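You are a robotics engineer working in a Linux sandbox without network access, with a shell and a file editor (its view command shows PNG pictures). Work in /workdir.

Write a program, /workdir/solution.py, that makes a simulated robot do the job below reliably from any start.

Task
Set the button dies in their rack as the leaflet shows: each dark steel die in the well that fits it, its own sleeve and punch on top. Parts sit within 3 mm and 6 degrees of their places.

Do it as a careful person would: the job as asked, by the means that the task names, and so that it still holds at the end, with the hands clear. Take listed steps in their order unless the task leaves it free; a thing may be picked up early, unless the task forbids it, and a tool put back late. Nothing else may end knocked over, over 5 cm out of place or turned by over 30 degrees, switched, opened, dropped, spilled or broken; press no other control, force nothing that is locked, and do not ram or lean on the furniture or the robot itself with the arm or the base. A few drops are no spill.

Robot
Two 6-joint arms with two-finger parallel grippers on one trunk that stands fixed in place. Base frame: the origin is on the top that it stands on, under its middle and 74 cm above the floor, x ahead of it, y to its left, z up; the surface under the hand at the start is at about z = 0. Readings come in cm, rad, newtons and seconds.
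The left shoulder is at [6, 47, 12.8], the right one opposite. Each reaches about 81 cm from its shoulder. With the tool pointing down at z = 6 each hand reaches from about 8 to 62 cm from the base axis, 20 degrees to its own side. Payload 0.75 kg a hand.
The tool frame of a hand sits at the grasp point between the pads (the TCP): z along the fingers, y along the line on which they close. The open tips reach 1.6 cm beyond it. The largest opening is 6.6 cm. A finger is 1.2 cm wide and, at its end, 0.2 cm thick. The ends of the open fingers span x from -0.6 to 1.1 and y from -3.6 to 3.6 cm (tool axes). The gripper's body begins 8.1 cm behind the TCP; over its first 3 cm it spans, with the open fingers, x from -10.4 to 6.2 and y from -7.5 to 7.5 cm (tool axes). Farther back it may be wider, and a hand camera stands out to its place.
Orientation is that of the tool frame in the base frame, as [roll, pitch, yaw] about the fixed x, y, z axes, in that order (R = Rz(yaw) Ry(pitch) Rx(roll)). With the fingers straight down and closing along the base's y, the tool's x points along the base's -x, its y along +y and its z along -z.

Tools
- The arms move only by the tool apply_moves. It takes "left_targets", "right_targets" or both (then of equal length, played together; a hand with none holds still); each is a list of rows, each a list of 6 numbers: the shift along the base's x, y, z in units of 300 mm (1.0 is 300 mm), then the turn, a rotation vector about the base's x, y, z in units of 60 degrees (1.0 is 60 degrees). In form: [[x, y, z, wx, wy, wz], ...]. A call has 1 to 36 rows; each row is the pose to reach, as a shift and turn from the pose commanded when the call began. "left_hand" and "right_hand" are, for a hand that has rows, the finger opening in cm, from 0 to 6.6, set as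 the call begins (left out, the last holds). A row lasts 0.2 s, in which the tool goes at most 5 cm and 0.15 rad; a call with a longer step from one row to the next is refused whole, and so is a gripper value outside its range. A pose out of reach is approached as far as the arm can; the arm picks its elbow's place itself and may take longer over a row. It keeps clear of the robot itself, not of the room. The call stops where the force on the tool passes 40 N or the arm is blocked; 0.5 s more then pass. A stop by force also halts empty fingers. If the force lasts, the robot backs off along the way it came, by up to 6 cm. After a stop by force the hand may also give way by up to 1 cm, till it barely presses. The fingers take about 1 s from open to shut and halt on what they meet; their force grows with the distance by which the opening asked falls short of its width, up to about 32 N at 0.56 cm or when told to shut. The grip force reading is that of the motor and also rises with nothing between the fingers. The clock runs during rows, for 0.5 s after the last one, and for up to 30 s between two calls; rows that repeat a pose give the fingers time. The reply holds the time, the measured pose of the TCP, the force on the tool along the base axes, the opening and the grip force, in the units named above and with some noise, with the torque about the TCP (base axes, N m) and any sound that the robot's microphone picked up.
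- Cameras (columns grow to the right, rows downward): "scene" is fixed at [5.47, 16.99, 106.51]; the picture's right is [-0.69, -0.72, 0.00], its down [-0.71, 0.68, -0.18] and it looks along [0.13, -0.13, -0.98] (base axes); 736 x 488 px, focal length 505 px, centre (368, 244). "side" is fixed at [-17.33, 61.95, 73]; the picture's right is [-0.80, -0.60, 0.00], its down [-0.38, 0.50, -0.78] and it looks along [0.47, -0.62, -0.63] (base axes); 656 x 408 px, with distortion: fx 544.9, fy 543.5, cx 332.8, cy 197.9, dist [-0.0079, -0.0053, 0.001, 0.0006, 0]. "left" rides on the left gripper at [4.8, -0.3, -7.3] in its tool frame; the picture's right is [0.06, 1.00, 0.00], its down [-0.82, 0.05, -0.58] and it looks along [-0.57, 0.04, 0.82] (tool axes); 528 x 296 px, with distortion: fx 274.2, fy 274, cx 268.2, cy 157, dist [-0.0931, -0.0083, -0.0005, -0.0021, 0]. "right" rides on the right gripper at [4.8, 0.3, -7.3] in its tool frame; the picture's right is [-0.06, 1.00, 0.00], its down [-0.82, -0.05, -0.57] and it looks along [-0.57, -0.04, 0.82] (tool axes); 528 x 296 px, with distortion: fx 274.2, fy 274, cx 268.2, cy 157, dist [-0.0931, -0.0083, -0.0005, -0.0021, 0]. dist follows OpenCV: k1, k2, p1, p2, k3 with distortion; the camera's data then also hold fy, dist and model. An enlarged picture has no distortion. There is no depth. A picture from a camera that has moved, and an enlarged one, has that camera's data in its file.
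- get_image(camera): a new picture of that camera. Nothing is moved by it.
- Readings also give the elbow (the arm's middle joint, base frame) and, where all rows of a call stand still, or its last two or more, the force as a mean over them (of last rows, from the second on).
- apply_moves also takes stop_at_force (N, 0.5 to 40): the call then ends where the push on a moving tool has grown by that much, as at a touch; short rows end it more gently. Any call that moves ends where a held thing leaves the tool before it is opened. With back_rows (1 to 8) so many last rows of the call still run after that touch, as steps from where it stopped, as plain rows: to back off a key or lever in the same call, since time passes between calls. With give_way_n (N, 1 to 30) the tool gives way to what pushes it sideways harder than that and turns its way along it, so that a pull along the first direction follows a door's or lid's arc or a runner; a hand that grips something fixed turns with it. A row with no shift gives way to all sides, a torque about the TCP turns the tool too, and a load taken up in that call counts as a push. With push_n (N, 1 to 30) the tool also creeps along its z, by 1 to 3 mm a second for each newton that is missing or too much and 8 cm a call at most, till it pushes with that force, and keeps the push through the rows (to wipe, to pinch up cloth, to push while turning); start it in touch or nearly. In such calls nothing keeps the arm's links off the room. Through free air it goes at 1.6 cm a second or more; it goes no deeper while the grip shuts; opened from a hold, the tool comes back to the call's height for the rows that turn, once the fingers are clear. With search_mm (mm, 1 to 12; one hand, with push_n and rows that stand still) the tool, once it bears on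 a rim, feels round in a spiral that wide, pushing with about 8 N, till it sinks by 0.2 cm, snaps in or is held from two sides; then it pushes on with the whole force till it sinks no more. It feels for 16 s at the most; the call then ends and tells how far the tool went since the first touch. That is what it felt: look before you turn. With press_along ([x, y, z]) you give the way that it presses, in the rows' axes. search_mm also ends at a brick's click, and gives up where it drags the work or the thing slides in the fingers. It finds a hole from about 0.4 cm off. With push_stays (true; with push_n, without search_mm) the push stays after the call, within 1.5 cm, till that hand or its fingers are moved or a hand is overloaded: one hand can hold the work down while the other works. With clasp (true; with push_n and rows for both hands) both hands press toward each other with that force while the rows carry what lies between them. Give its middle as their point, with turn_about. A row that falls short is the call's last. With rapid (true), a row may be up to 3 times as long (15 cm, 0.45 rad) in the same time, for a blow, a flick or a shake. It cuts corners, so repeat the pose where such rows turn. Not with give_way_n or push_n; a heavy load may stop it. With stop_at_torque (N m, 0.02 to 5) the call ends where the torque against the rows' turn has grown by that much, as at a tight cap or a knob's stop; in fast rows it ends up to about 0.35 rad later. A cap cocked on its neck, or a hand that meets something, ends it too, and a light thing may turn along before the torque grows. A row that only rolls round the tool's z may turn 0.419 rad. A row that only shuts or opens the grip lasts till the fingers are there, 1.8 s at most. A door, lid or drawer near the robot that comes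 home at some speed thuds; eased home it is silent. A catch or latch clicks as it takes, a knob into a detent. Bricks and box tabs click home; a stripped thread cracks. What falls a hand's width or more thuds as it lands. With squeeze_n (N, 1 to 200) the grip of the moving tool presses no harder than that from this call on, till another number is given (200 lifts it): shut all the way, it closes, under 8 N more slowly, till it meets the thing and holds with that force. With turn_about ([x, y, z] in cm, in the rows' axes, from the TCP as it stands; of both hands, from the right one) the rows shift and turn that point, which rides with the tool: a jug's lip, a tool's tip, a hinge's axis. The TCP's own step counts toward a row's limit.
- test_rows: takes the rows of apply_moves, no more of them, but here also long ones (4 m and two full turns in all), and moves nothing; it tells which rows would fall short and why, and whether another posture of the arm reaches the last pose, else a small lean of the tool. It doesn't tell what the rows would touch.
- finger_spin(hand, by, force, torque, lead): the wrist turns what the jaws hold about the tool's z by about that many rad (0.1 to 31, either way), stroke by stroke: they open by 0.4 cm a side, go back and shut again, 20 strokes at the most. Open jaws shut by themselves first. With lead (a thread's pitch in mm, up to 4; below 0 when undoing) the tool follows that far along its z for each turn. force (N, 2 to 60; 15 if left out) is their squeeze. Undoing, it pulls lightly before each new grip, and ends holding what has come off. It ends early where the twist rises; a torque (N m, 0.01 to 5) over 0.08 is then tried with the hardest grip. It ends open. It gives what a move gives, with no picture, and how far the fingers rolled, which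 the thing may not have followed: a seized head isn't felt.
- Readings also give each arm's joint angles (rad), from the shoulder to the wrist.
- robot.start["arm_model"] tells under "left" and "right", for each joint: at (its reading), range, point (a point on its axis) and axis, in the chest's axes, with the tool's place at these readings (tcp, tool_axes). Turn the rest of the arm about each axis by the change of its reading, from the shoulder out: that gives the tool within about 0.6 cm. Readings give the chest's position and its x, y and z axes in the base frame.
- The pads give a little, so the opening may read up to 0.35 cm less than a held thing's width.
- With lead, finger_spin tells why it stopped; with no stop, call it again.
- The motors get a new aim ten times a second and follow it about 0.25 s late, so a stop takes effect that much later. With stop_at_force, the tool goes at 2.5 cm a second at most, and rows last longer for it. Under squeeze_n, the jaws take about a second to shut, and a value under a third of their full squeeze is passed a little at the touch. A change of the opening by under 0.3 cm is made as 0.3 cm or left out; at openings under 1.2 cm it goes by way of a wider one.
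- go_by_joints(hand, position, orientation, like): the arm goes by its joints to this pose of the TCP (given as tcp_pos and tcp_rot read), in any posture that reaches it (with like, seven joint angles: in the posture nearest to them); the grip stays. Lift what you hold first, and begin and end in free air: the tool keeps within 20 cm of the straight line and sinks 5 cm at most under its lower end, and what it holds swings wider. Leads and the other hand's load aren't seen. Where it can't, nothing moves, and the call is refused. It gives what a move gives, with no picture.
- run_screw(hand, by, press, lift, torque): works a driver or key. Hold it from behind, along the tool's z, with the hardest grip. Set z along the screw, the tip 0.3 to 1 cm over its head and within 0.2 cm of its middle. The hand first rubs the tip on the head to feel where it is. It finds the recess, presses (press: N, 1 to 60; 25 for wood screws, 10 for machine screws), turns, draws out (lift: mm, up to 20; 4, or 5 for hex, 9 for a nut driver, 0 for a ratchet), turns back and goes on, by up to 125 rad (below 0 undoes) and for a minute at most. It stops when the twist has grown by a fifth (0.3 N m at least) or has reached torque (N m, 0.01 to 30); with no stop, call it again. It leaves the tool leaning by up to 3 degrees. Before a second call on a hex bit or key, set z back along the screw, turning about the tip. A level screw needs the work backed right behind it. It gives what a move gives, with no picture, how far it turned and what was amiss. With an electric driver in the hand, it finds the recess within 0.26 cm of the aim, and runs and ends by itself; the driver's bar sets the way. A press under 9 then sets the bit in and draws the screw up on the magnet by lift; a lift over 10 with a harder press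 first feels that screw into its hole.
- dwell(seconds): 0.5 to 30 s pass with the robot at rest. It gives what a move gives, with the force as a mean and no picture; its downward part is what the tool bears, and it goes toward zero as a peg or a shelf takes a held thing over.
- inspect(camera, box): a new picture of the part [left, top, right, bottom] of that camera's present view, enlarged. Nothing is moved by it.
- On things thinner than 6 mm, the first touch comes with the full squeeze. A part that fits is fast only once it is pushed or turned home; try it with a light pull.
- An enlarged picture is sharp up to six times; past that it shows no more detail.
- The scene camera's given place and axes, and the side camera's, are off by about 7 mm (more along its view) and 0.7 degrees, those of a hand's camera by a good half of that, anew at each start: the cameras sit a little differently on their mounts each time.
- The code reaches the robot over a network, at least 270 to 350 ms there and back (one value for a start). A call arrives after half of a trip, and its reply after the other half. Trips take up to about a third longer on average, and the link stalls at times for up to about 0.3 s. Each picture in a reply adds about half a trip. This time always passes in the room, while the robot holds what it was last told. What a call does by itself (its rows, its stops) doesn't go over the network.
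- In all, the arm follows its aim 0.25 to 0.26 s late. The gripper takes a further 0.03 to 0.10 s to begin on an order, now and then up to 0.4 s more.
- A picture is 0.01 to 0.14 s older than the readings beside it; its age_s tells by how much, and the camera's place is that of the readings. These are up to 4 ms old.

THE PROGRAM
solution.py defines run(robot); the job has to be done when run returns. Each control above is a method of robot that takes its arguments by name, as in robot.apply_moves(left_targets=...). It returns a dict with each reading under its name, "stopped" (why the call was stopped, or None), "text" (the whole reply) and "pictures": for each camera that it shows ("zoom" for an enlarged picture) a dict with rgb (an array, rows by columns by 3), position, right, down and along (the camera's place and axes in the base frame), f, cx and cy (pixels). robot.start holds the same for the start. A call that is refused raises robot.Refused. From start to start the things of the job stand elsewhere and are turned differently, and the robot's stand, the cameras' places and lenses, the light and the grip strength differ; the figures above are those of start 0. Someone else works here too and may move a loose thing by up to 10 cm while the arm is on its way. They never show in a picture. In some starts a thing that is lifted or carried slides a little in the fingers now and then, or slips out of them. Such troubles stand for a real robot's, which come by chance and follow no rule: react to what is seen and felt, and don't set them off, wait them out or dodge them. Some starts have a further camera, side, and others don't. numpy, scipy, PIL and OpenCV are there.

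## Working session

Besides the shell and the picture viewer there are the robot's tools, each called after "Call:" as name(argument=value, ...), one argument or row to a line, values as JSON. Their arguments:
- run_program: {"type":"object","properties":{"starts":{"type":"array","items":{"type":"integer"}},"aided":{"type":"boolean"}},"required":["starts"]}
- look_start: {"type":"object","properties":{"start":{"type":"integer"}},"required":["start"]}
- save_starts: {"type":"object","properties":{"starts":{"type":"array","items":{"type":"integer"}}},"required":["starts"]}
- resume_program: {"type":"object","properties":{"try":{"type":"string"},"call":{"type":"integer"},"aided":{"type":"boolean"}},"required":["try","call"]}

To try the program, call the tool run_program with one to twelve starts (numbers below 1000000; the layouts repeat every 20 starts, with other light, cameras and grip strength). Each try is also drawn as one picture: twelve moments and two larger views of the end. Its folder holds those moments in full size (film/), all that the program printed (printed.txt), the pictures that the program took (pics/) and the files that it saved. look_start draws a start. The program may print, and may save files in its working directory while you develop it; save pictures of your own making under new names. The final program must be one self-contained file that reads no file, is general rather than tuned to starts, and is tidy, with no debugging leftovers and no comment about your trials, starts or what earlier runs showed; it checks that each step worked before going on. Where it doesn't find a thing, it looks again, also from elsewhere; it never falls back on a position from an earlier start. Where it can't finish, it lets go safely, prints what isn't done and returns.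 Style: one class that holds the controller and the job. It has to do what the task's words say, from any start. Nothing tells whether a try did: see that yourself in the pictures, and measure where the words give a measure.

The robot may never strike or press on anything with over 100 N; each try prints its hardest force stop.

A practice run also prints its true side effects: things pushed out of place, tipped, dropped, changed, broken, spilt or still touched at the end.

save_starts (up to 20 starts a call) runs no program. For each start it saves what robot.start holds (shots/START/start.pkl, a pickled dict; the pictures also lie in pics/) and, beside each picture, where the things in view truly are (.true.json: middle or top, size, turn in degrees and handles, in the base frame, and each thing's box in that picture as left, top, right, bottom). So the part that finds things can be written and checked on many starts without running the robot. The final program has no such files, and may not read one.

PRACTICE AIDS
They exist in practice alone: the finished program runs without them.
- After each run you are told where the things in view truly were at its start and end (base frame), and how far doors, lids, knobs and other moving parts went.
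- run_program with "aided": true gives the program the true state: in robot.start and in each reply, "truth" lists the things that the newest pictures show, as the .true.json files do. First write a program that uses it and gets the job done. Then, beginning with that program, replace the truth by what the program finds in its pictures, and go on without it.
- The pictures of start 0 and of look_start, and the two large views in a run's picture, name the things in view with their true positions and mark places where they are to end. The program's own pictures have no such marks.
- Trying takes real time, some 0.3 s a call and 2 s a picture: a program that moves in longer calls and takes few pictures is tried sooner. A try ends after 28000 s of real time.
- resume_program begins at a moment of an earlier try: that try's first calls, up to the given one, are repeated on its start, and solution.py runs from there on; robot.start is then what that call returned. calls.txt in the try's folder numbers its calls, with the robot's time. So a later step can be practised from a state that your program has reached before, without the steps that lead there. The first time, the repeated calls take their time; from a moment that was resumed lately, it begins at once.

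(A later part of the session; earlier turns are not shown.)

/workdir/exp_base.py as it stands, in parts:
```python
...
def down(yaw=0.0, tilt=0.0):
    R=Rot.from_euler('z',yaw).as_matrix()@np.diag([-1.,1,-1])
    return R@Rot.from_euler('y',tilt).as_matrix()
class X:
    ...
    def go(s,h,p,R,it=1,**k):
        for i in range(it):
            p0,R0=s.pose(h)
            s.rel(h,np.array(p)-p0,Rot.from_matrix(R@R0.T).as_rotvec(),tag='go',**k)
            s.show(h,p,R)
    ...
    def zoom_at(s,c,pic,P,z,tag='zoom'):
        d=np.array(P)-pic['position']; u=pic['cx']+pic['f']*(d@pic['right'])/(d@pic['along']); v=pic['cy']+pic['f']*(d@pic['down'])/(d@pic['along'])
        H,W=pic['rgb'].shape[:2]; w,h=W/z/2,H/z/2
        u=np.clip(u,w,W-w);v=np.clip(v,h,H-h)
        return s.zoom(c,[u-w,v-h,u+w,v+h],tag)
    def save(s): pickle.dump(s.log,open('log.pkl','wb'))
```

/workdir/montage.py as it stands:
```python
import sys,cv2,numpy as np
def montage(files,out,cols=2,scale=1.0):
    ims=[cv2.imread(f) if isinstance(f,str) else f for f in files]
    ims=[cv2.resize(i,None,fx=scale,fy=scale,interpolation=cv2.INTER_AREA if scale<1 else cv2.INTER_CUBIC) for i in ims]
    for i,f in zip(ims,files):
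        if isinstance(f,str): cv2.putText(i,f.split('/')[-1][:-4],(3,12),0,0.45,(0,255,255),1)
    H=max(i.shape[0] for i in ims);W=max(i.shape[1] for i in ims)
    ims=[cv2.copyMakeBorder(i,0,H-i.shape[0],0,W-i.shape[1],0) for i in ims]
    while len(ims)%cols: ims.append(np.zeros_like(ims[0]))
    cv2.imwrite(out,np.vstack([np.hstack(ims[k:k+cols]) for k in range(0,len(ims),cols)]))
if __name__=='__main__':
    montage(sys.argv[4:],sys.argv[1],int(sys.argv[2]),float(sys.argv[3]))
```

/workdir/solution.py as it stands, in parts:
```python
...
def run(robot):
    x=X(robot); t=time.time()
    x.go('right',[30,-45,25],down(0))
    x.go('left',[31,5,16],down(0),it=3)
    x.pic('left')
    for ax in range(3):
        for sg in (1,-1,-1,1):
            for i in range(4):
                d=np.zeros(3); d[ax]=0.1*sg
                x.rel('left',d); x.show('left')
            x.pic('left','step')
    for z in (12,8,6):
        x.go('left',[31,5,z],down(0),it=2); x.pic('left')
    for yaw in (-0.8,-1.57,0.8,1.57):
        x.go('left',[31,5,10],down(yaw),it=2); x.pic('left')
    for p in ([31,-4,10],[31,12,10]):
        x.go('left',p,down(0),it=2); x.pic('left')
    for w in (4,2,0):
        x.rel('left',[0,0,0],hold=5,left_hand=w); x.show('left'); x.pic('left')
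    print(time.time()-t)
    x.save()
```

```bash
cd /workdir; D=$(ls -d runs/* | tail -1); ls $D; cat $D/printed.txt
```

```text
calls.txt
film
film.png
log.pkl
pics
printed.txt
solution.py
right 3.1 [ 29.98 -44.81  25.24] ('err', array([-0.02,  0.19,  0.24]), array([ 0.5,  0.4, -0. ])) [4.7, 0.9, 1.8] 6.61 0.1 None
left 4.8 [30.8   5.41 16.1 ] ('err', array([-0.2 ,  0.41,  0.1 ]), array([ 0.6,  0.2, -0.1])) [-3.4, 5.5, -0.9] 6.61 0.1 None
left 5.9 [31.07  4.97 15.93] ('err', array([ 0.07, -0.03, -0.07]), array([-0. , -0.2, -0.1])) [-2.3, 5.5, -1.2] 6.61 0.1 None
left 7.0 [31.12  4.88 15.95] ('err', array([ 0.12, -0.12, -0.05]), array([-0.2, -0.3, -0.1])) [-0.7, 0.8, 0.7] 6.61 0.2 None
left 8.5 [31.12  4.87 15.95]  [-0.6, 1.7, 0.8] 6.61 0.1 None
left 9.5 [31.12  4.86 15.95]  [-2.8, 4.0, -0.6] 6.61 0.1 None
left 10.6 [31.18  4.83 16.04]  [-3.7, 5.4, -1.5] 6.61 0.0 None
left 11.6 [31.35  4.85 16.  ]  [-3.2, 6.4, -1.9] 6.61 0.0 None
left 13.1 [31.36  4.84 16.  ]  [-1.7, 3.0, -0.5] 6.61 0.1 None
left 14.2 [31.36  4.83 16.  ]  [-1.6, 2.9, 0.0] 6.61 0.1 None
left 15.2 [31.36  4.83 15.99]  [-0.5, 0.1, 1.3] 6.61 0.0 None
left 16.3 [31.21  4.74 15.98]  [1.2, -1.1, 1.9] 6.61 0.1 None
left 17.8 [31.19  4.74 15.96]  [1.7, -3.5, 1.7] 6.61 0.1 None
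left 18.9 [31.01  4.74 15.79]  [2.5, -3.7, 1.1] 6.61 0.0 None
left 20.0 [30.99  4.74 15.77]  [3.6, -4.5, 1.7] 6.61 0.0 None
left 21.0 [30.79  4.71 15.63]  [2.8, -5.2, 1.9] 6.61 0.1 None
left 22.7 [30.78  4.72 15.62]  [1.4, -2.2, -0.7] 6.61 0.2 None
left 23.7 [30.78  4.72 15.63]  [0.3, -1.1, -0.4] 6.61 0.0 None
left 24.8 [30.85  4.75 15.65]  [-1.6, 3.1, -1.3] 6.61 0.1 None
left 25.8 [30.86  4.74 15.66]  [-2.5, 4.4, -1.5] 6.61 0.1 None
left 27.4 [30.96  4.79 15.69]  [0.5, 0.5, 0.2] 6.61 0.1 None
left 28.4 [31.01  4.81 15.69]  [3.2, -3.9, 0.5] 6.61 0.1 None
left 29.5 [31.01  4.91 15.59]  [3.0, -5.7, 0.9] 6.61 0.1 None
left 30.6 [31.05  4.95 15.5 ]  [2.1, -5.3, 0.8] 6.61 0.2 None
left 32.2 [31.05  4.96 15.5 ]  [-1.3, 0.7, -1.5] 6.61 0.1 None
left 33.2 [31.06  4.95 15.52]  [-2.4, 2.4, -1.6] 6.61 0.0 None
left 34.3 [31.1   4.9  15.68]  [-2.1, 3.8, -2.7] 6.61 0.1 None
left 35.3 [31.13  4.81 15.85]  [-3.6, 4.3, -2.3] 6.61 0.0 None
left 36.8 [31.15  4.69 16.04]  [-4.0, 6.5, -3.0] 6.61 0.0 None
left 38.0 [31.15  4.68 16.04]  [-2.6, 4.6, -0.9] 6.61 0.0 None
left 39.0 [31.07  4.61 16.02]  [-2.9, 5.9, -2.1] 6.61 0.1 None
left 40.0 [31.09  4.5  15.95]  [-3.9, 7.5, -1.5] 6.61 0.0 None
left 41.5 [31.16  4.38 16.01]  [0.3, 1.1, -0.3] 6.61 0.2 None
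left 42.5 [31.16  4.38 15.99]  [1.9, -2.7, 1.4] 6.61 0.0 None
left 43.6 [31.13  4.44 15.94]  [1.8, -3.0, 1.5] 6.61 0.0 None
left 44.7 [31.04  4.54 15.66]  [2.3, -5.5, 1.9] 6.61 0.1 None
left 46.2 [31.06  4.56 15.65]  [1.8, -3.8, 0.3] 6.61 0.1 None
left 47.2 [31.06  4.57 15.65]  [0.3, 0.0, -1.4] 6.61 0.1 None
left 48.3 [31.05  4.65 15.66]  [-1.2, 1.1, -1.4] 6.61 0.1 None
left 49.3 [31.03  4.68 15.68]  [0.5, -0.3, -1.6] 6.61 0.0 None
left 50.8 [31.04  4.68 15.71]  [0.8, -1.9, -0.9] 6.61 0.2 None
left 51.9 [31.03  4.67 15.74]  [1.4, -3.7, 0.9] 6.61 0.0 None
left 53.0 [31.04  4.64 15.71]  [3.4, -4.9, 1.8] 6.61 0.0 None
left 54.0 [31.06  4.65 15.67]  [3.1, -4.8, 1.9] 6.61 0.1 None
left 55.5 [31.04  4.65 15.6 ]  [2.0, -4.6, 2.3] 6.61 0.0 None
left 56.6 [31.05  4.64 15.57]  [3.4, -3.6, 2.1] 6.61 0.0 None
left 57.6 [31.05  4.67 15.3 ]  [2.9, -5.8, 1.3] 6.61 0.0 None
left 58.6 [31.06  4.65 15.3 ]  [2.8, -4.4, 2.2] 6.61 0.0 None
left 60.2 [31.05  4.66 15.29]  [3.2, -4.8, 1.9] 6.61 0.2 None
left 61.4 [31.05  4.66 15.29]  [0.4, -0.6, -1.9] 6.61 0.1 None
left 62.4 [31.01  4.71 15.37]  [-1.0, 2.6, -2.3] 6.61 0.1 None
left 63.4 [31.    4.73 15.41]  [-2.3, 2.6, -2.1] 6.61 0.1 None
left 65.1 [31.05  4.94 12.44] ('err', array([ 0.05, -0.06,  0.44]), array([-0.3, -0.2, -0. ])) [2.5, -4.2, 1.5] 6.61 0.1 None
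left 66.2 [30.97  4.94 12.14] ('err', array([-0.03, -0.06,  0.14]), array([-0.3, -0. ,  0. ])) [1.2, -2.4, 1.7] 6.61 0.0 None
left 67.9 [30.98  5.07  8.6 ] ('err', array([-0.02,  0.07,  0.6 ]), array([-0.3, -0.1,  0. ])) [0.4, -0.9, 2.1] 6.61 0.1 None
left 69.0 [31.    4.98  7.98] ('err', array([ 0.  , -0.02, -0.02]), array([-0.3, -0.1,  0. ])) [0.0, -0.6, 2.2] 6.61 0.0 None
left 70.5 [31.02  5.01  5.93] ('err', array([ 0.02,  0.01, -0.07]), array([-0.1,  0. , -0. ])) [0.1, -0.4, 1.7] 6.61 0.0 None
left 71.6 [31.01  5.04  5.85] ('err', array([ 0.01,  0.04, -0.15]), array([-0.1,  0. , -0. ])) [0.8, -1.0, 2.1] 6.61 0.1 None
left 74.4 [30.85  5.17  8.28] ('err', array([-0.15,  0.17, -1.72]), array([1.8, 1.3, 0.2])) [0.2, -1.4, -3.2] 6.61 0.0 None
left 75.6 [31.    5.03  9.98] ('err', array([ 0.  ,  0.03, -0.02]), array([ 0.2,  0.2, -0.1])) [0.4, -0.8, -2.8] 6.61 0.0 None
left 78.1 [30.99  4.98 10.51] ('err', array([-0.01, -0.02,  0.51]), array([-0.8,  1.6,  0.4])) [-0.7, 0.9, -2.4] 6.61 0.0 None
left 79.1 [31.2   4.89 10.54] ('err', array([ 0.2 , -0.11,  0.54]), array([-0.5,  0.1, -0.4])) [2.7, -5.5, 1.2] 6.61 0.1 None
left 84.2 [30.87  5.05 10.38] ('err', array([-0.13,  0.05,  0.38]), array([ 2.5,  0.1, -0.4])) [-2.0, 1.9, 0.1] 6.61 0.1 None
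left 85.3 [30.98  4.93  9.43] ('err', array([-0.02, -0.07, -0.57]), array([1.2, 0.4, 0.4])) [2.7, -5.6, -0.1] 6.61 0.2 None
left 87.9 [31.19  5.08  9.52] ('err', array([ 0.19,  0.08, -0.48]), array([ 1. , -0.4, -0.3])) [4.6, -7.7, 0.7] 6.61 0.1 None
left 88.9 [30.99  4.96  9.95] ('err', array([-0.01, -0.04, -0.05]), array([ 0.2, -0.1,  0.3])) [4.3, -6.6, -1.7] 6.61 0.0 None
left 92.8 [31.   -3.92 10.88] ('err', array([0.  , 0.08, 0.88]), array([0.1, 2.3, 0.2])) [-4.5, 9.3, -1.4] 6.61 0.0 None
left 93.9 [30.88 -4.08  8.57] ('err', array([-0.12, -0.08, -1.43]), array([ 1.1,  1.1, -0.2])) [6.3, -13.8, 1.3] 6.61 0.1 None
left 96.5 [30.96 11.74 11.02] ('err', array([-0.04, -0.26,  1.02]), array([-0.7, -0.3,  0.3])) [4.6, -5.7, -0.1] 6.61 0.0 None
left 97.5 [30.93 12.05 10.43] ('err', array([-0.07,  0.05,  0.43]), array([-0.6, -0.4, -0.2])) [3.3, -4.2, 0.3] 6.61 0.1 None
left 100.5 [31.   12.1  10.44]  [-0.1, 0.1, -1.5] 4.0 0.0 None
left 103.3 [31.06 12.13 10.42]  [2.4, -1.8, 0.7] 1.99 0.0 None
left 106.2 [31.   12.14 10.41]  [-0.1, 0.5, -1.3] 0.0 24.8 None
91.08819675445557
```

```bash
cd /workdir; P=runs/004_start0/pics; ls $P/*left.png | tail -13; python3 montage.py view/a.png 3 1 $(ls $P/*left.png | tail -13 | head -12)
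```

```text
runs/004_start0/pics/076_left.png
runs/004_start0/pics/079_left.png
runs/004_start0/pics/083_left.png
runs/004_start0/pics/086_left.png
runs/004_start0/pics/090_left.png
runs/004_start0/pics/093_left.png
runs/004_start0/pics/098_left.png
runs/004_start0/pics/101_left.png
runs/004_start0/pics/105_left.png
runs/004_start0/pics/108_left.png
runs/004_start0/pics/111_left.png
runs/004_start0/pics/114_left.png
runs/004_start0/pics/116_left.png
```

View /workdir/view/a.png

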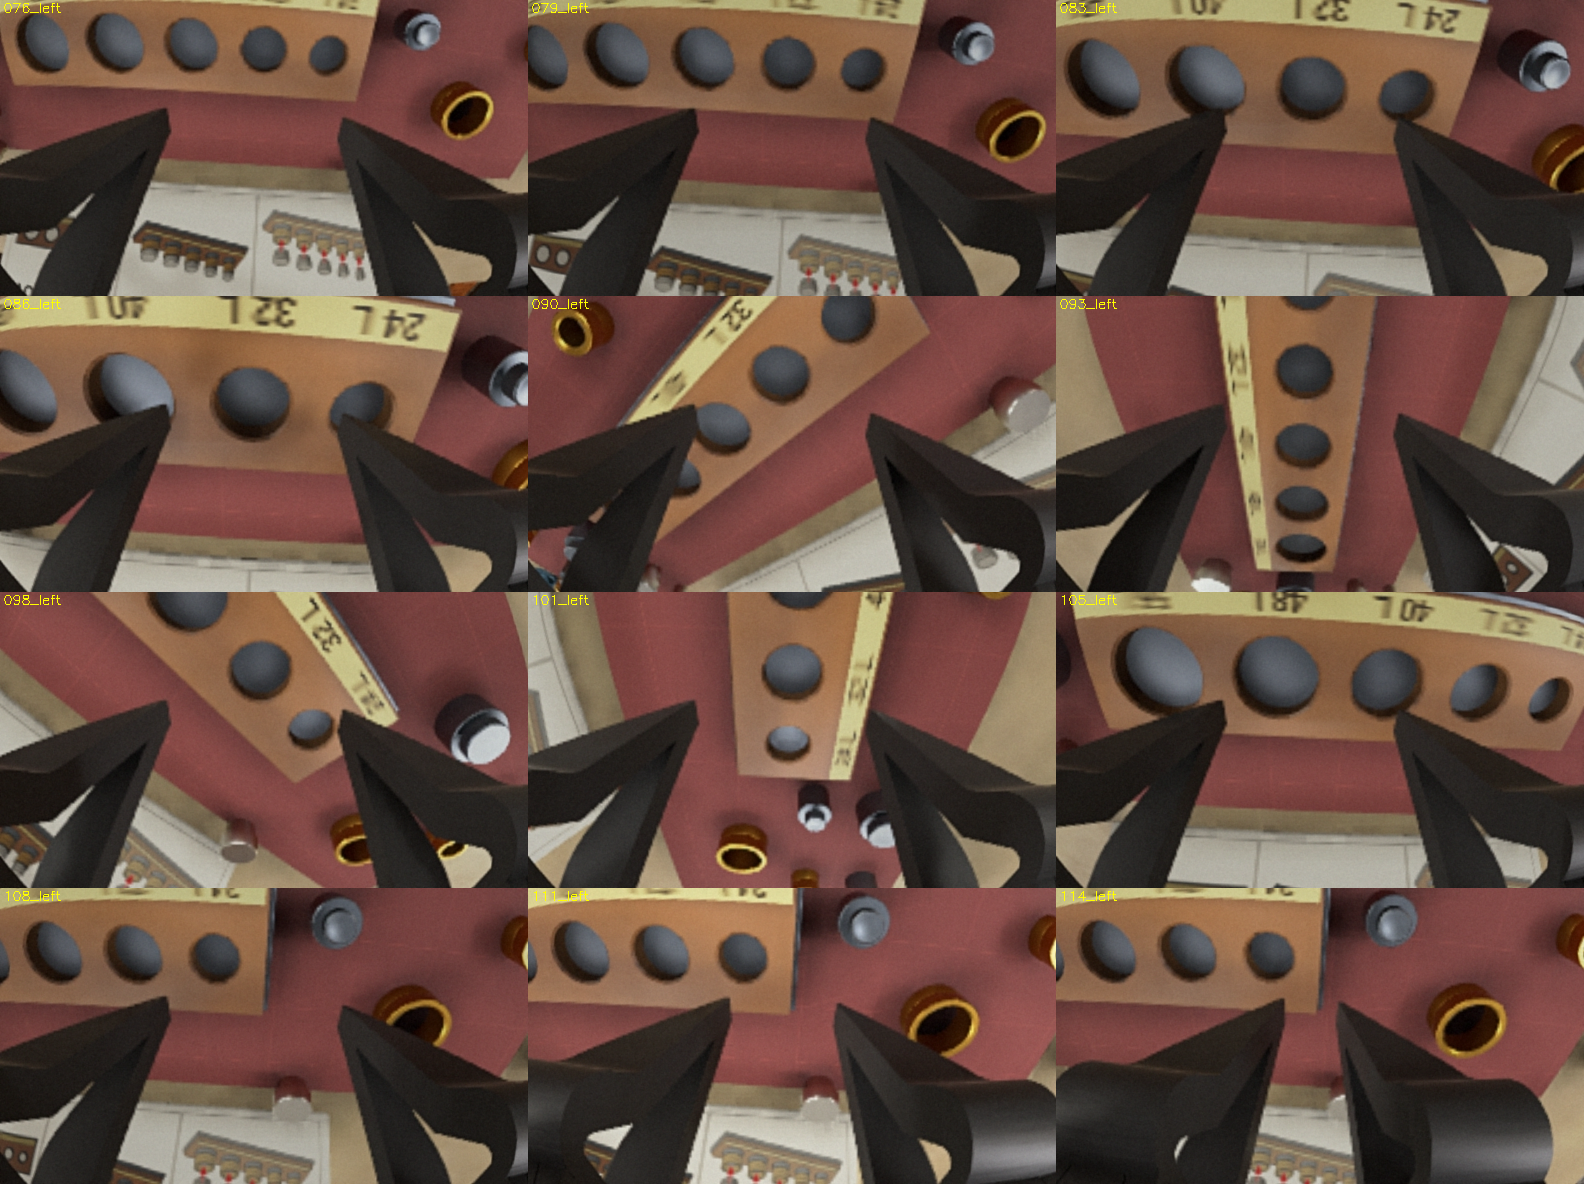

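```bash
cd /workdir; cat > kin.py <<'EOF'
import numpy as np
from scipy.spatial.transform import Rotation as Rot
L1=np.hypot(30,5.955); A1=np.arctan2(5.955,30); L2=30.0; L3=19.97
def Rz(a): c,s=np.cos(a),np.sin(a); return np.array([[c,-s,0],[s,c,0],[0,0,1.]])
def Ry(a): c,s=np.cos(a),np.sin(a); return np.array([[c,0,s],[0,1,0],[-s,0,c]])
def fk(h,q):
    sg=1 if h=='left' else -1
    q0,q1,q3,q4,q5,q6=q
    R=Rz(-sg*q0); p=np.array([6,47*sg,12.8])
    e=p+R@Ry(q1+A1)@[0,0,L1]
    R=R@Ry(q1+q3); w=e+R@[0,0,L2]
    R=R@Rz(-sg*q4)@Ry(q5)@Rz(-sg*q6)
    return w+R@[0,0,L3],R
def ik(h,p,R):
    sg=1 if h=='left' else -1
    w=p-R[:,2]*L3-np.array([6,47*sg,12.8])
    az=np.arctan2(w[1],w[0]); r=np.hypot(w[0],w[1]); d=np.hypot(r,w[2])
    c=(d*d-L1*L1-L2*L2)/(2*L1*L2)
    b=np.arccos(np.clip(c,-1,1))
    up=np.arctan2(r,w[2])-np.arctan2(L2*np.sin(b),L1+L2*np.cos(b))
    q1=up-A1; q3=b+A1
    M=(Rz(az)@Ry(q1+q3)).T@R
    q5=np.arccos(M[2,2]); a=np.arctan2(M[1,2],M[0,2]); g=np.arctan2(M[2,1],-M[2,0])
    return np.array([-sg*az,q1,q3,-sg*a,q5,-sg*g])
def Q(r,h): return np.array(r[h+'_joint angles'])[[0,1,3,4,5,6]]
def P(r,h): return np.array(r[h+'_tcp_pos'],float),Rot.from_euler('xyz',r[h+'_tcp_rot']).as_matrix()
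EOF
cat > an1.py <<'EOF'
import pickle,numpy as np
from kin import *
np.set_printoptions(precision=3,suppress=True,linewidth=200)
log=pickle.load(open('runs/004_start0/log.pkl','rb'))
for tag,r in log[:3]+log[-20:]:
    if 'left_tcp_pos' not in r: print(r.keys()); continue
    for h in ('left',):
        p,R=fk(h,Q(r,h)); p0,R0=P(r,h)
        print(tag,h,p-p0,Rot.from_matrix(R@R0.T).as_rotvec(),ik(h,p0,R0)-Q(r,h))
r=log[0][1];h='right'
p,R=fk(h,Q(r,h)); p0,R0=P(r,h)
print(tag,h,p-p0,Rot.from_matrix(R@R0.T).as_rotvec(),ik(h,p0,R0)-Q(r,h))
EOF
python3 an1.py | head -40
```

```text
start left [-0.011 -0.011  0.006] [0.    0.    0.001] [-0.    -0.     0.001  0.    -0.001 -0.001]
go left [-0.014  0.005 -0.014] [ 0.002  0.001 -0.001] [-0.    -0.001  0.001  0.001 -0.002  0.001]
go left [0.051 0.002 0.051] [-0.002 -0.    -0.   ] [ 0.001  0.001  0.    -0.001  0.001  0.002]
go left [-0.021 -0.009 -0.007] [ 0.001 -0.001 -0.   ] [-0.001 -0.    -0.     0.001 -0.    -0.001]
dict_keys(['stopped', 'text', 'taken', 'truth', 'pictures'])
go left [-0.023 -0.023  0.088] [-0.001  0.    -0.002] [-0.     0.001  0.002 -0.001 -0.002  0.002]
go left [-0.054  0.012  0.026] [-0.     0.002 -0.001] [-0.     0.001 -0.001 -0.002 -0.001  0.002]
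dict_keys(['stopped', 'text', 'taken', 'truth', 'pictures'])
go left [ 0.014  0.006 -0.014] [-0.001  0.001  0.   ] [ 0.001  0.    -0.001 -0.001  0.001  0.001]
go left [-0.03  -0.077  0.044] [-0.001 -0.001 -0.001] [-0.001 -0.001  0.002  0.    -0.    -0.   ]
dict_keys(['stopped', 'text', 'taken', 'truth', 'pictures'])
go left [0.031 0.009 0.049] [-0.002  0.    -0.   ] [ 0.001  0.003 -0.003 -0.001  0.003  0.001]
go left [-0.022 -0.034  0.001] [ 0.     0.001 -0.   ] [-0.    -0.003  0.005 -0.001 -0.003 -0.   ]
dict_keys(['stopped', 'text', 'taken', 'truth', 'pictures'])
go left [ 0.03  -0.007  0.014] [-0.    -0.    -0.002] [ 0.    -0.     0.001  0.    -0.     0.002]
go left [-0.048  0.017 -0.054] [ 0.001  0.002 -0.001] [-0.    -0.001 -0.001 -0.001 -0.001  0.001]
dict_keys(['stopped', 'text', 'taken', 'truth', 'pictures'])
rel left [-0.045 -0.012  0.022] [-0.     0.001 -0.002] [-0.001  0.001 -0.    -0.001 -0.001  0.001]
dict_keys(['stopped', 'text', 'taken', 'truth', 'pictures'])
rel left [-0.059 -0.009  0.042] [ 0.     0.001 -0.002] [-0.001  0.001  0.    -0.    -0.002  0.001]
dict_keys(['stopped', 'text', 'taken', 'truth', 'pictures'])
rel left [0.008 0.022 0.023] [ 0.001 -0.001  0.   ] [ 0.     0.001 -0.     0.001 -0.001 -0.   ]
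dict_keys(['stopped', 'text', 'taken', 'truth', 'pictures'])
pic right [-0.004  0.032 -0.019] [-0.001  0.002  0.001] [ 0.    -0.002  0.002 -0.001 -0.002  0.001]
```

```bash
cd /workdir; cat > an1.py <<'EOF'
import pickle,numpy as np
from kin import *
from exp_base import *
np.set_printoptions(precision=1,suppress=True,linewidth=200)
log=pickle.load(open('runs/004_start0/log.pkl','rb'))
rs=[r for t,r in log if 'left_tcp_pos' in r]
# replay
class Fake:
    def __init__(s): s.start=rs[0]; s.i=0; s.p,s.R=P(rs[0],'left'); s.R=down(0); s.p=s.p+[0.2,-0.25,0.1]
    def apply_moves(s,left_targets=None,right_targets=None,**k):
        s.i+=1; r=rs[s.i]
        if left_targets:
            row=np.array(left_targets[-1]); s.p=s.p+row[:3]*30; s.R=Rot.from_rotvec(row[3:]*np.pi/3).as_matrix()@s.R
        qc=ik('left',s.p,s.R); qm=ik('left',*P(r,'left'))
        out.append(f"{s.i:3d} d={np.array(left_targets[-1][:3])*30 if left_targets else 0} cmd {1000*qc} meas {1000*qm} err {1000*(qm-qc)} dp {10*(P(r,'left')[0]-s.p)} F {r['left_force']}")
        return r
    def get_image(s,**k): return {}
out=[]
src=open('runs/004_start0/solution.py').read().replace('x.save()','').replace('print(','(lambda *a:0)(')
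exec(src); run(Fake())
print('\n'.join(out))
EOF
python3 an1.py
```

```text
  1 d=0 cmd [ 908.6  297.  1171.7   -0.  1672.8  908.6] meas [ 908.5  295.8 1176.2   -1.3 1685.8  904.7] err [-0.  -1.2  4.5 -1.3 12.9 -3.8] dp [-1.9  2.9 -0.8] F [-1.1, 1.5, -1.9]
  2 d=[-2.1 -7.3 -6.8] cmd [1033.9  470.5 1126.7   -0.8 1528.1 1037.6] meas [1034.3  459.9 1143.3   -2.9 1549.  1032.7] err [  0.4 -10.7  16.7  -2.1  20.9  -4.8] dp [-3.9  7.   0.2] F [-3.4, 5.5, -0.9]
  3 d=[ 0.2 -0.4 -0.1] cmd [1033.5  480.6 1113.8    2.  1520.3 1038.7] meas [1033.9  470.8 1131.1   -2.4 1537.8 1032.4] err [ 0.4 -9.7 17.4 -4.4 17.4 -6.3] dp [-3.2  6.7 -0.5] F [-2.3, 5.5, -1.2]
  4 d=[-0.1  0.   0.1] cmd [1033.5  479.5 1113.1    4.4 1523.9 1040.3] meas [1034.   471.9 1128.7   -2.5 1535.3 1032.5] err [ 0.5 -7.6 15.5 -6.8 11.4 -7.7] dp [-2.   5.5 -1. ] F [-0.7, 0.8, 0.7]
  5 d=[0.1 0.  0. ] cmd [1031.7  481.6 1109.7    4.4 1525.3 1038.5] meas [1034.1  472.3 1128.1   -2.5 1535.6 1032.6] err [ 2.4 -9.3 18.4 -6.9 10.3 -5.9] dp [-3.   5.4 -1. ] F [-0.6, 1.7, 0.8]
  6 d=[0.1 0.  0. ] cmd [1030.   483.8 1106.2    4.5 1526.6 1036.8] meas [1034.2  472.6 1127.5   -2.5 1535.8 1032.7] err [  4.2 -11.1  21.3  -6.9   9.2  -4.1] dp [-4.   5.3 -1. ] F [-2.8, 4.0, -0.6]
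  7 d=[0.1 0.  0. ] cmd [1028.3  485.9 1102.7    4.5 1528.  1035. ] meas [1033.4  471.2 1126.9   -2.1 1533.4 1031.8] err [  5.1 -14.7  24.2  -6.6   5.4  -3.2] dp [-4.4  5.  -0.1] F [-3.7, 5.4, -1.5]
  8 d=[0.1 0.  0. ] cmd [1026.5  488.  1099.1    4.5 1529.4 1033.3] meas [1030.2  474.1 1123.5   -2.1 1533.9 1028.6] err [  3.6 -13.9  24.3  -6.6   4.5  -4.7] dp [-3.7  5.2 -0.5] F [-3.2, 6.4, -1.9]
  9 d=[-0.1  0.   0. ] cmd [1028.3  485.9 1102.7    4.5 1528.  1035. ] meas [1030.1  474.7 1122.6   -2.1 1534.3 1028.6] err [  1.8 -11.2  19.9  -6.6   6.2  -6.5] dp [-2.6  5.1 -0.5] F [-1.7, 3.0, -0.5]
 10 d=[-0.1  0.   0. ] cmd [1030.   483.8 1106.2    4.5 1526.6 1036.8] meas [1030.2  475.  1122.    -2.1 1534.5 1028.7] err [ 0.2 -8.7 15.8 -6.5  7.8 -8.1] dp [-1.6  5.  -0.5] F [-1.6, 2.9, 0.0]
 11 d=[-0.1  0.   0. ] cmd [1031.7  481.6 1109.7    4.4 1525.3 1038.5] meas [1030.2  475.  1122.3   -2.1 1534.2 1028.7] err [-1.5 -6.6 12.6 -6.5  8.9 -9.9] dp [-0.6  5.  -0.6] F [-0.5, 0.1, 1.3]
 12 d=[-0.1  0.   0. ] cmd [1033.5  479.5 1113.1    4.4 1523.9 1040.3] meas [1033.8  475.1 1122.6   -2.1 1533.8 1032.2] err [ 0.3 -4.5  9.5 -6.5  9.9 -8. ] dp [-1.1  4.1 -0.7] F [1.2, -1.1, 1.9]
 13 d=[-0.1  0.   0. ] cmd [1035.2  477.4 1116.6    4.3 1522.6 1042. ] meas [1033.6  476.2 1121.4   -0.9 1535.8 1033.2] err [-1.6 -1.2  4.8 -5.2 13.2 -8.8] dp [-0.3  4.1 -0.9] F [1.7, -3.5, 1.7]
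 14 d=[-0.1  0.   0. ] cmd [1037.   475.3 1120.     4.3 1521.2 1043.8] meas [1036.7  475.6 1128.    -0.8 1533.4 1037.3] err [-0.3  0.3  8.  -5.  12.1 -6.4] dp [-1.1  4.1 -2.6] F [2.5, -3.7, 1.1]
 15 d=[-0.1  0.   0. ] cmd [1038.8  473.3 1123.4    4.2 1519.9 1045.5] meas [1037.1  475.2 1129.3   -0.8 1532.4 1037.7] err [-1.7  1.9  5.9 -5.  12.5 -7.8] dp [-0.3  4.1 -2.8] F [3.6, -4.5, 1.7]
 16 d=[-0.1  0.   0. ] cmd [1040.5  471.2 1126.8    4.2 1518.6 1047.3] meas [1041.4  475.5 1133.4   -1.9 1532.  1040.9] err [ 0.9  4.4  6.7 -6.1 13.4 -6.4] dp [-1.3  3.8 -4.2] F [2.8, -5.2, 1.9]
 17 d=[0.1 0.  0. ] cmd [1038.8  473.3 1123.4    4.2 1519.9 1045.5] meas [1041.5  475.  1134.6   -1.9 1531.3 1040.9] err [ 2.7  1.8 11.3 -6.2 11.4 -4.6] dp [-2.4  3.9 -4.3] F [1.4, -2.2, -0.7]
 18 d=[0.1 0.  0. ] cmd [1037.   475.3 1120.     4.3 1521.2 1043.8] meas [1041.   473.6 1136.6   -0.9 1529.  1040.5] err [ 4.  -1.7 16.6 -5.2  7.8 -3.3] dp [-3.4  3.9 -4.2] F [0.3, -1.1, -0.4]
 19 d=[0.1 0.  0. ] cmd [1035.2  477.4 1116.6    4.3 1522.6 1042. ] meas [1039.5  474.  1135.4   -0.9 1529.9 1038.9] err [ 4.3 -3.5 18.8 -5.2  7.3 -3.1] dp [-3.7  4.2 -4. ] F [-1.6, 3.1, -1.3]
 20 d=[0.1 0.  0. ] cmd [1033.5  479.5 1113.1    4.4 1523.9 1040.3] meas [1039.4  474.5 1134.2   -0.9 1530.6 1038.9] err [ 5.9 -5.  21.  -5.3  6.7 -1.4] dp [-4.6  4.1 -3.9] F [-2.5, 4.4, -1.5]
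 21 d=[0.  0.1 0. ] cmd [1032.4  476.  1118.9    4.4 1521.7 1039.2] meas [1037.1  474.8 1132.7   -0.9 1531.7 1036.6] err [ 4.7 -1.2 13.8 -5.3 10.1 -2.6] dp [-3.6  3.6 -3.6] F [0.5, 0.5, 0.2]
 22 d=[0.  0.1 0. ] cmd [1031.4  472.5 1124.6    4.4 1519.4 1038.1] meas [1036.1  475.1 1132.2   -0.9 1531.9 1035.5] err [ 4.7  2.6  7.5 -5.3 12.5 -2.6] dp [-3.1  2.8 -3.6] F [3.2, -3.9, 0.5]
 23 d=[0.  0.1 0. ] cmd [1030.4  469.  1130.3    4.5 1517.2 1037.1] meas [1034.7  474.  1137.3   -0.2 1530.6 1034.2] err [ 4.4  5.   7.  -4.7 13.4 -2.9] dp [-3.1  2.8 -4.6] F [3.0, -5.7, 0.9]
 24 d=[0.  0.1 0. ] cmd [1029.3  465.5 1136.     4.5 1515.1 1036. ] meas [1033.6  473.6 1141.    -0.2 1527.4 1033. ] err [ 4.3  8.1  5.  -4.7 12.3 -3. ] dp [-2.7  2.2 -5.5] F [2.1, -5.3, 0.8]
 25 d=[ 0.  -0.1  0. ] cmd [1030.4  469.  1130.3    4.5 1517.2 1037.1] meas [1033.5  473.2 1141.6   -0.2 1527.2 1032.9] err [ 3.2  4.2 11.2 -4.7  9.9 -4.2] dp [-2.7  3.3 -5.5] F [-1.3, 0.7, -1.5]
 26 d=[ 0.  -0.1  0. ] cmd [1031.4  472.5 1124.6    4.4 1519.4 1038.1] meas [1033.4  473.7 1140.    -0.2 1528.2 1032.9] err [ 2.   1.3 15.4 -4.6  8.7 -5.3] dp [-2.6  4.2 -5.3] F [-2.4, 2.4, -1.6]
 27 d=[ 0.  -0.1  0. ] cmd [1032.4  476.  1118.9    4.4 1521.7 1039.2] meas [1033.1  472.4 1136.8    0.1 1528.2 1033.7] err [ 0.7 -3.5 17.9 -4.3  6.5 -5.5] dp [-2.2  4.7 -3.7] F [-2.1, 3.8, -2.7]
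 28 d=[ 0.  -0.1  0. ] cmd [1033.5  479.5 1113.1    4.4 1523.9 1040.3] meas [1033.3  473.5 1129.5    0.8 1531.4 1032.6] err [-0.2 -6.1 16.4 -3.6  7.5 -7.6] dp [-1.9  4.8 -2. ] F [-3.6, 4.3, -2.3]
 29 d=[ 0.  -0.1  0. ] cmd [1034.5  483.1 1107.3    4.3 1526.2 1041.3] meas [1034.7  473.4 1123.3   -0.6 1532.2 1035.1] err [ 0.2 -9.7 16.  -5.   6.  -6.2] dp [-1.7  4.6 -0.1] F [-4.0, 6.5, -3.0]
 30 d=[ 0.  -0.1  0. ] cmd [1035.6  486.6 1101.5    4.3 1528.5 1042.4] meas [1034.8  473.7 1122.8   -0.6 1532.4 1035.2] err [ -0.7 -12.9  21.3  -4.9   4.   -7.1] dp [-1.7  5.5 -0.1] F [-2.6, 4.6, -0.9]
 31 d=[ 0.  -0.1  0. ] cmd [1036.6  490.2 1095.6    4.3 1530.8 1043.4] meas [1036.3  475.4 1120.7    1.1 1533.8 1035.8] err [ -0.3 -14.8  25.1  -3.2   3.1  -7.6] dp [-2.5  5.8 -0.3] F [-2.9, 5.9, -2.1]
 32 d=[ 0.  -0.1  0. ] cmd [1037.6  493.8 1089.6    4.3 1533.1 1044.4] meas [1037.1  479.8 1115.9    1.1 1534.3 1036.6] err [ -0.6 -14.1  26.3  -3.2   1.2  -7.8] dp [-2.3  5.7 -1. ] F [-3.9, 7.5, -1.5]
 33 d=[0.  0.1 0. ] cmd [1036.6  490.2 1095.6    4.3 1530.8 1043.4] meas [1037.8  484.6 1106.    -0.6 1538.3 1037.2] err [ 1.2 -5.6 10.4 -4.9  7.6 -6.2] dp [-1.6  3.5 -0.4] F [0.3, 1.1, -0.3]
 34 d=[0.  0.1 0. ] cmd [1035.6  486.6 1101.5    4.3 1528.5 1042.4] meas [1037.4  485.  1105.9    0.2 1538.5 1036.8] err [ 1.9 -1.6  4.5 -4.1 10.  -5.6] dp [-1.6  2.5 -0.6] F [1.9, -2.7, 1.4]
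 35 d=[0.  0.1 0. ] cmd [1034.5  483.1 1107.3    4.3 1526.2 1041.3] meas [1037.7  483.7 1109.7   -0.8 1537.7 1037.1] err [ 3.2  0.7  2.4 -5.1 11.5 -4.2] dp [-1.9  2.1 -1.1] F [1.8, -3.0, 1.5]
 36 d=[0.  0.1 0. ] cmd [1033.5  479.5 1113.1    4.4 1523.9 1040.3] meas [1037.9  483.8 1118.9    0.1 1534.8 1038.3] err [ 4.4  4.3  5.7 -4.3 10.9 -1.9] dp [-2.8  2.1 -3.9] F [2.3, -5.5, 1.9]
 37 d=[0.  0.  0.1] cmd [1033.5  479.4 1109.9    4.4 1527.2 1040.3] meas [1037.8  485.  1117.3   -0.9 1536.9 1038.2] err [ 4.3  5.5  7.4 -5.3  9.7 -2.1] dp [-2.6  2.3 -5. ] F [1.8, -3.8, 0.3]
 38 d=[0.  0.  0.1] cmd [1033.5  479.4 1106.7    4.4 1530.5 1040.3] meas [1037.7  484.6 1117.9   -0.9 1536.7 1038.1] err [ 4.2  5.2 11.2 -5.3  6.2 -2.2] dp [-2.6  2.4 -6. ] F [0.3, 0.0, -1.4]
 39 d=[0.  0.  0.1] cmd [1033.5  479.3 1103.5    4.4 1533.8 1040.3] meas [1036.5  483.1 1120.     0.3 1537.9 1036.1] err [ 3.   3.8 16.6 -4.1  4.2 -4.2] dp [-2.7  3.2 -6.9] F [-1.2, 1.1, -1.4]
 40 d=[0.  0.  0.1] cmd [1033.5  479.3 1100.2    4.4 1537.1 1040.3] meas [1036.3  484.  1117.9    0.9 1542.1 1035.9] err [ 2.8  4.7 17.7 -3.5  5.  -4.4] dp [-2.9  3.5 -7.7] F [0.5, -0.3, -1.6]
 41 d=[ 0.   0.  -0.1] cmd [1033.5  479.3 1103.5    4.4 1533.8 1040.3] meas [1036.8  483.3 1118.    -0.8 1541.6 1036.5] err [ 3.4  4.  14.6 -5.2  7.8 -3.8] dp [-2.8  3.5 -6.4] F [0.8, -1.9, -0.9]
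 42 d=[ 0.   0.  -0.1] cmd [1033.5  479.4 1106.7    4.4 1530.5 1040.3] meas [1036.7  481.9 1119.4    0.3 1539.8 1036.3] err [ 3.2  2.5 12.7 -4.1  9.3 -4. ] dp [-2.9  3.4 -5.1] F [1.4, -3.7, 0.9]
 43 d=[ 0.   0.  -0.1] cmd [1033.5  479.4 1109.9    4.4 1527.2 1040.3] meas [1036.8  483.2 1118.2    0.3 1539.7 1036.4] err [ 3.3  3.7  8.3 -4.1 12.5 -3.9] dp [-2.8  3.1 -4.4] F [3.4, -4.9, 1.8]
 44 d=[ 0.   0.  -0.1] cmd [1033.5  479.5 1113.1    4.4 1523.9 1040.3] meas [1036.8  481.8 1121.9   -0.9 1535.5 1036.5] err [ 3.4  2.2  8.8 -5.3 11.6 -3.8] dp [-2.6  3.2 -3.8] F [3.1, -4.8, 1.9]
 45 d=[ 0.   0.  -0.1] cmd [1033.5  479.6 1116.3    4.4 1520.6 1040.2] meas [1037.2  481.4 1124.8   -0.9 1533.  1036.8] err [ 3.7  1.8  8.5 -5.3 12.4 -3.4] dp [-2.8  3.2 -3.5] F [2.0, -4.6, 2.3]
 46 d=[ 0.   0.  -0.1] cmd [1033.5  479.7 1119.5    4.4 1517.4 1040.2] meas [1036.7  480.6 1127.1    0.1 1529.8 1037.3] err [ 3.2  0.9  7.6 -4.3 12.4 -2.9] dp [-2.7  3.1 -2.8] F [3.4, -3.6, 2.1]
 47 d=[ 0.   0.  -0.1] cmd [1033.5  479.9 1122.6    4.4 1514.1 1040.2] meas [1036.1  482.3 1133.4    0.8 1524.5 1036.7] err [ 2.6  2.4 10.8 -3.6 10.4 -3.5] dp [-2.7  3.4 -4.5] F [2.9, -5.8, 1.3]
 48 d=[ 0.   0.  -0.1] cmd [1033.5  480.  1125.7    4.4 1510.9 1040.2] meas [1036.8  482.4 1133.3   -0.9 1523.6 1037.5] err [ 3.4  2.4  7.6 -5.3 12.7 -2.7] dp [-2.6  3.2 -3.5] F [2.8, -4.4, 2.2]
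 49 d=[0.  0.  0.1] cmd [1033.5  479.9 1122.6    4.4 1514.1 1040.2] meas [1036.9  481.8 1134.5   -0.9 1522.9 1037.6] err [ 3.4  2.  11.9 -5.3  8.8 -2.7] dp [-2.7  3.3 -4.6] F [3.2, -4.8, 1.9]
 50 d=[0.  0.  0.1] cmd [1033.5  479.7 1119.5    4.4 1517.4 1040.2] meas [1036.9  481.8 1134.5   -0.9 1522.9 1037.6] err [ 3.4  2.1 15.  -5.3  5.5 -2.7] dp [-2.7  3.3 -5.6] F [0.4, -0.6, -1.9]
 51 d=[0.  0.  0.1] cmd [1033.5  479.6 1116.3    4.4 1520.6 1040.2] meas [1036.6  480.6 1133.8    0.3 1526.7 1037. ] err [ 3.1  1.  17.5 -4.1  6.  -3.2] dp [-3.1  3.8 -5.8] F [-1.0, 2.6, -2.3]
 52 d=[0.  0.  0.1] cmd [1033.5  479.5 1113.1    4.4 1523.9 1040.3] meas [1036.6  479.6 1134.1    0.3 1527.4 1037. ] err [ 3.1  0.1 20.9 -4.1  3.5 -3.3] dp [-3.2  4.  -6.4] F [-2.3, 2.6, -2.1]
 53 d=[ 0.   0.3 -3.4] cmd [1030.8  481.3 1224.2    4.2 1411.5 1036.7] meas [1033.5  479.8 1233.3    0.3 1422.2 1032.9] err [ 2.7 -1.5  9.  -3.9 10.7 -3.8] dp [-2.7  3.4 -2. ] F [2.5, -4.2, 1.5]
 54 d=[-0.1  0.1 -0.4] cmd [1031.2  485.5 1232.     3.9 1405.9 1037.7] meas [1034.1  481.7 1240.2    2.4 1415.7 1034.3] err [ 2.9 -3.8  8.2 -1.5  9.9 -3.4] dp [-3.   2.8 -0.6] F [1.2, -2.4, 1.7]
 55 d=[ 0.   0.1 -4.1] cmd [1031.   518.5 1318.     1.5 1290.9 1037.1] meas [1033.2  503.7 1324.3    0.7 1308.6 1033.7] err [  2.3 -14.9   6.3  -0.9  17.8  -3.4] dp [-3.2  3.5  5.4] F [0.4, -0.9, 2.1]
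 56 d=[ 0.  -0.1 -0.6] cmd [1031.6  530.3 1318.7    0.9 1283.3 1037.3] meas [1033.8  512.6 1330.7    0.7 1293.3 1034.2] err [  2.2 -17.7  12.   -0.2  10.   -3. ] dp [-3.2  3.3  5.2] F [0.0, -0.6, 2.2]
 57 d=[ 0.  0. -2.] cmd [1031.7  554.5 1346.3    0.2 1236.5 1036.9] meas [1033.1  536.2 1362.     0.9 1242.  1032.4] err [  1.4 -18.3  15.7   0.7   5.5  -4.5] dp [-3.   3.4  4.5] F [0.1, -0.4, 1.7]
 58 d=[-0.  -0.   0.1] cmd [1032.4  554.5 1343.7   -0.7 1240.4 1038.4] meas [1033.   536.1 1365.     0.9 1239.1 1032.3] err [  0.5 -18.4  21.3   1.5  -1.3  -6.1] dp [-2.9  3.8  3. ] F [0.8, -1.0, 2.1]
 59 d=[-0.  -0.   4.2] cmd [1032.7  515.8 1266.3    0.1 1357.4  238.8] meas [1033.2  532.5 1287.1    3.8 1361.2  236.6] err [ 0.5 16.7 20.8  3.7  3.8 -2.2] dp [ -4.4   5.5 -14.2] F [0.2, -1.4, -3.2]
 60 d=[ 0.1 -0.2  1.7] cmd [1033.3  483.1 1262.9   -3.5 1354.3  235.9] meas [1032.9  500.4 1282.5    1.8 1363.4  229.9] err [-0.5 17.3 19.6  5.3  9.2 -5.9] dp [ -4.4   5.8 -14.4] F [0.4, -0.8, -2.8]
 61 d=[ 0. -0.  0.] cmd [1020.7  487.4 1255.2   29.4 1362.7 -550.5] meas [1021.7  495.9 1272.2   31.5 1375.8 -548.3] err [ 1.   8.5 17.1  2.1 13.1  2.2] dp [-4.5  5.6 -9.3] F [-0.7, 0.9, -2.4]
 62 d=[ 0.   0.  -0.5] cmd [1032.8  488.8 1269.9   -2.4 1344.2 -539.1] meas [1029.1  495.9 1271.     6.2 1367.9 -548.8] err [-3.7  7.1  1.   8.6 23.7 -9.6] dp [-2.5  4.5 -3.9] F [2.7, -5.5, 1.2]
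 63 d=[-0.2  0.1 -0.5] cmd [1040.6  535.3 1210.4  -15.9 1424.8 1847.2] meas [1043.7  518.9 1238.6  -19.9 1422.3 1840.1] err [  3.1 -16.4  28.2  -4.   -2.6  -7.1] dp [-3.8  5.  -0.1] F [-2.0, 1.9, 0.1]
 64 d=[ 0.1 -0.  -0.4] cmd [1030.8  513.7 1259.2    4.2 1359.5 1841. ] meas [1036.9  519.  1270.2   -4.7 1373.  1844.5] err [ 6.   5.3 11.  -8.9 13.5  3.5] dp [-4.   4.3 -5.8] F [2.7, -5.6, -0.1]
 65 d=[0.  0.1 0.6] cmd [1037.2  494.4 1272.4  -14.7 1347.3 2614.6] meas [1035.8  511.3 1280.1  -15.2 1362.3 2604.6] err [ -1.4  16.9   7.6  -0.5  15.  -10. ] dp [ -2.1   5.1 -10.6] F [4.6, -7.7, 0.7]
 66 d=[-0.2 -0.1  0.5] cmd [1035.4  481.2 1278.1    0.4 1342.7 2614.4] meas [1035.7  500.5 1283.3   -3.  1359.5 2610.9] err [ 0.3 19.3  5.3 -3.4 16.8 -3.5] dp [ -2.2   4.7 -11.1] F [4.3, -6.6, -1.7]
 67 d=[ 0.  -9.   0.1] cmd [1100.7  949.6  431.9   42.2 1760.7 1113.3] meas [1102.1  918.6  499.7   35.6 1742.6 1111.4] err [  1.3 -31.   67.8  -6.7 -18.1  -1.9] dp [-2.2  5.5 -2.3] F [-4.5, 9.3, -1.4]
 68 d=[ 0.  -0.1 -0.9] cmd [1113.6  900.7  555.4    6.3 1666.7 1114.9] meas [1114.6  915.5  582.9    8.4 1669.2 1111.5] err [ 1.  14.7 27.5  2.1  2.5 -3.3] dp [ -3.4   4.7 -16.6] F [6.3, -13.8, 1.3]
 69 d=[ 0.1 16.1  1.4] cmd [ 948.1  276.3 1579.3    5.5 1241.6  950.6] meas [ 953.3  289.7 1581.     3.3 1257.8  957.9] err [ 5.3 13.4  1.7 -2.2 16.2  7.3] dp [-3.8  2.1 -6.4] F [4.6, -5.7, -0.1]
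 70 d=[ 0.   0.3 -1. ] cmd [ 945.2  288.6 1596.2    2.4 1225.6  943. ] meas [ 951.   287.4 1605.     0.5 1236.5  947.2] err [ 5.8 -1.1  8.8 -1.9 10.9  4.1] dp [-4.5  2.6 -2.1] F [3.3, -4.2, 0.3]
 71 d=[0. 0. 0.] cmd [ 945.2  288.6 1596.2    2.4 1225.6  943. ] meas [ 947.4  286.5 1606.     4.2 1235.1  942.4] err [ 2.2 -2.   9.8  1.7  9.6 -0.6] dp [-3.8  3.1 -2. ] F [-0.1, 0.1, -1.5]
 72 d=[0. 0. 0.] cmd [ 945.2  288.6 1596.2    2.4 1225.6  943. ] meas [ 946.8  286.8 1606.2    1.8 1234.2  942.6] err [ 1.7 -1.7 10.  -0.6  8.7 -0.4] dp [-3.2  3.4 -2.2] F [2.4, -1.8, 0.7]
 73 d=[0. 0. 0.] cmd [ 945.2  288.6 1596.2    2.4 1225.6  943. ] meas [ 946.   286.6 1607.     5.9 1235.3  938.5] err [ 0.9 -2.  10.8  3.5  9.8 -4.5] dp [-3.8  3.5 -2.3] F [-0.1, 0.5, -1.3]
```

```bash
cd /workdir; cat exp_base.py > solution.py; cat >> solution.py <<'EOF'
def run(robot):
    x=X(robot); t=time.time()
    T={t['name']:np.array(t['centre']) for t in robot.start['truth']}
    x.go('right',[30,-45,25],down(0))
    # close-ups with the camera looking about straight down on the part
    def look(h,name,yaw,z=4,dist=13,tilt=-0.55):
        R=down(yaw,tilt); c=R@np.array([4.8,0,-7.3]); a=R@np.array([-0.57,0,0.82]); up=-(R@np.array([-0.82,0,-0.58]))
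        d=a+0.3*up; d/=np.linalg.norm(d)
        p=T[name]-d*dist-c
        x.go(h,p+[0,0,5],R); x.go(h,p,R)
        pic=x.pic(h)['pictures'][h]
        x.zoom_at(h,pic,T[name],2.5,name)
    print(down(0,0.3))
    look('left','medium button die',0,dist=17,tilt=0.2)
    look('left','small die sleeve',-0.5,dist=17,tilt=0.2)
    look('left','large die punch',0,dist=18,tilt=0.)
    look('left','tiny button die',0,dist=17,tilt=0.)
    look('left','giant die sleeve',0,dist=17,tilt=0.)
    x.go('left',[31,5,22],down(0))
    x.go('right',[22,-25,18],down(0))
    x.go('left',[26,12,20],down(0))
    x.go('right',[24,-18,16],down(1.57,0.7))
    x.pic('right'); x.pic('scene'); x.pic('side')
    x.go('left',[26,12,20],down(-1.57))
    x.pic('right'); x.pic('scene'); x.pic('side')
    x.go('right',[24,-18,20],down(0,0))
    x.go('right',[30,-45,25],down(0))
    x.go('left',[30,45,25],down(0))
    pic=x.pic('scene')['pictures']['scene']
    for n in T: x.zoom_at('scene',pic,T[n],6 if 'rack' not in n else 3,n)
    for dy in (-9,0,9): x.zoom_at('scene',pic,T['die rack']+[0,dy,0],6,'rack')
    x.save()
EOF
```

```text
(no output)
```

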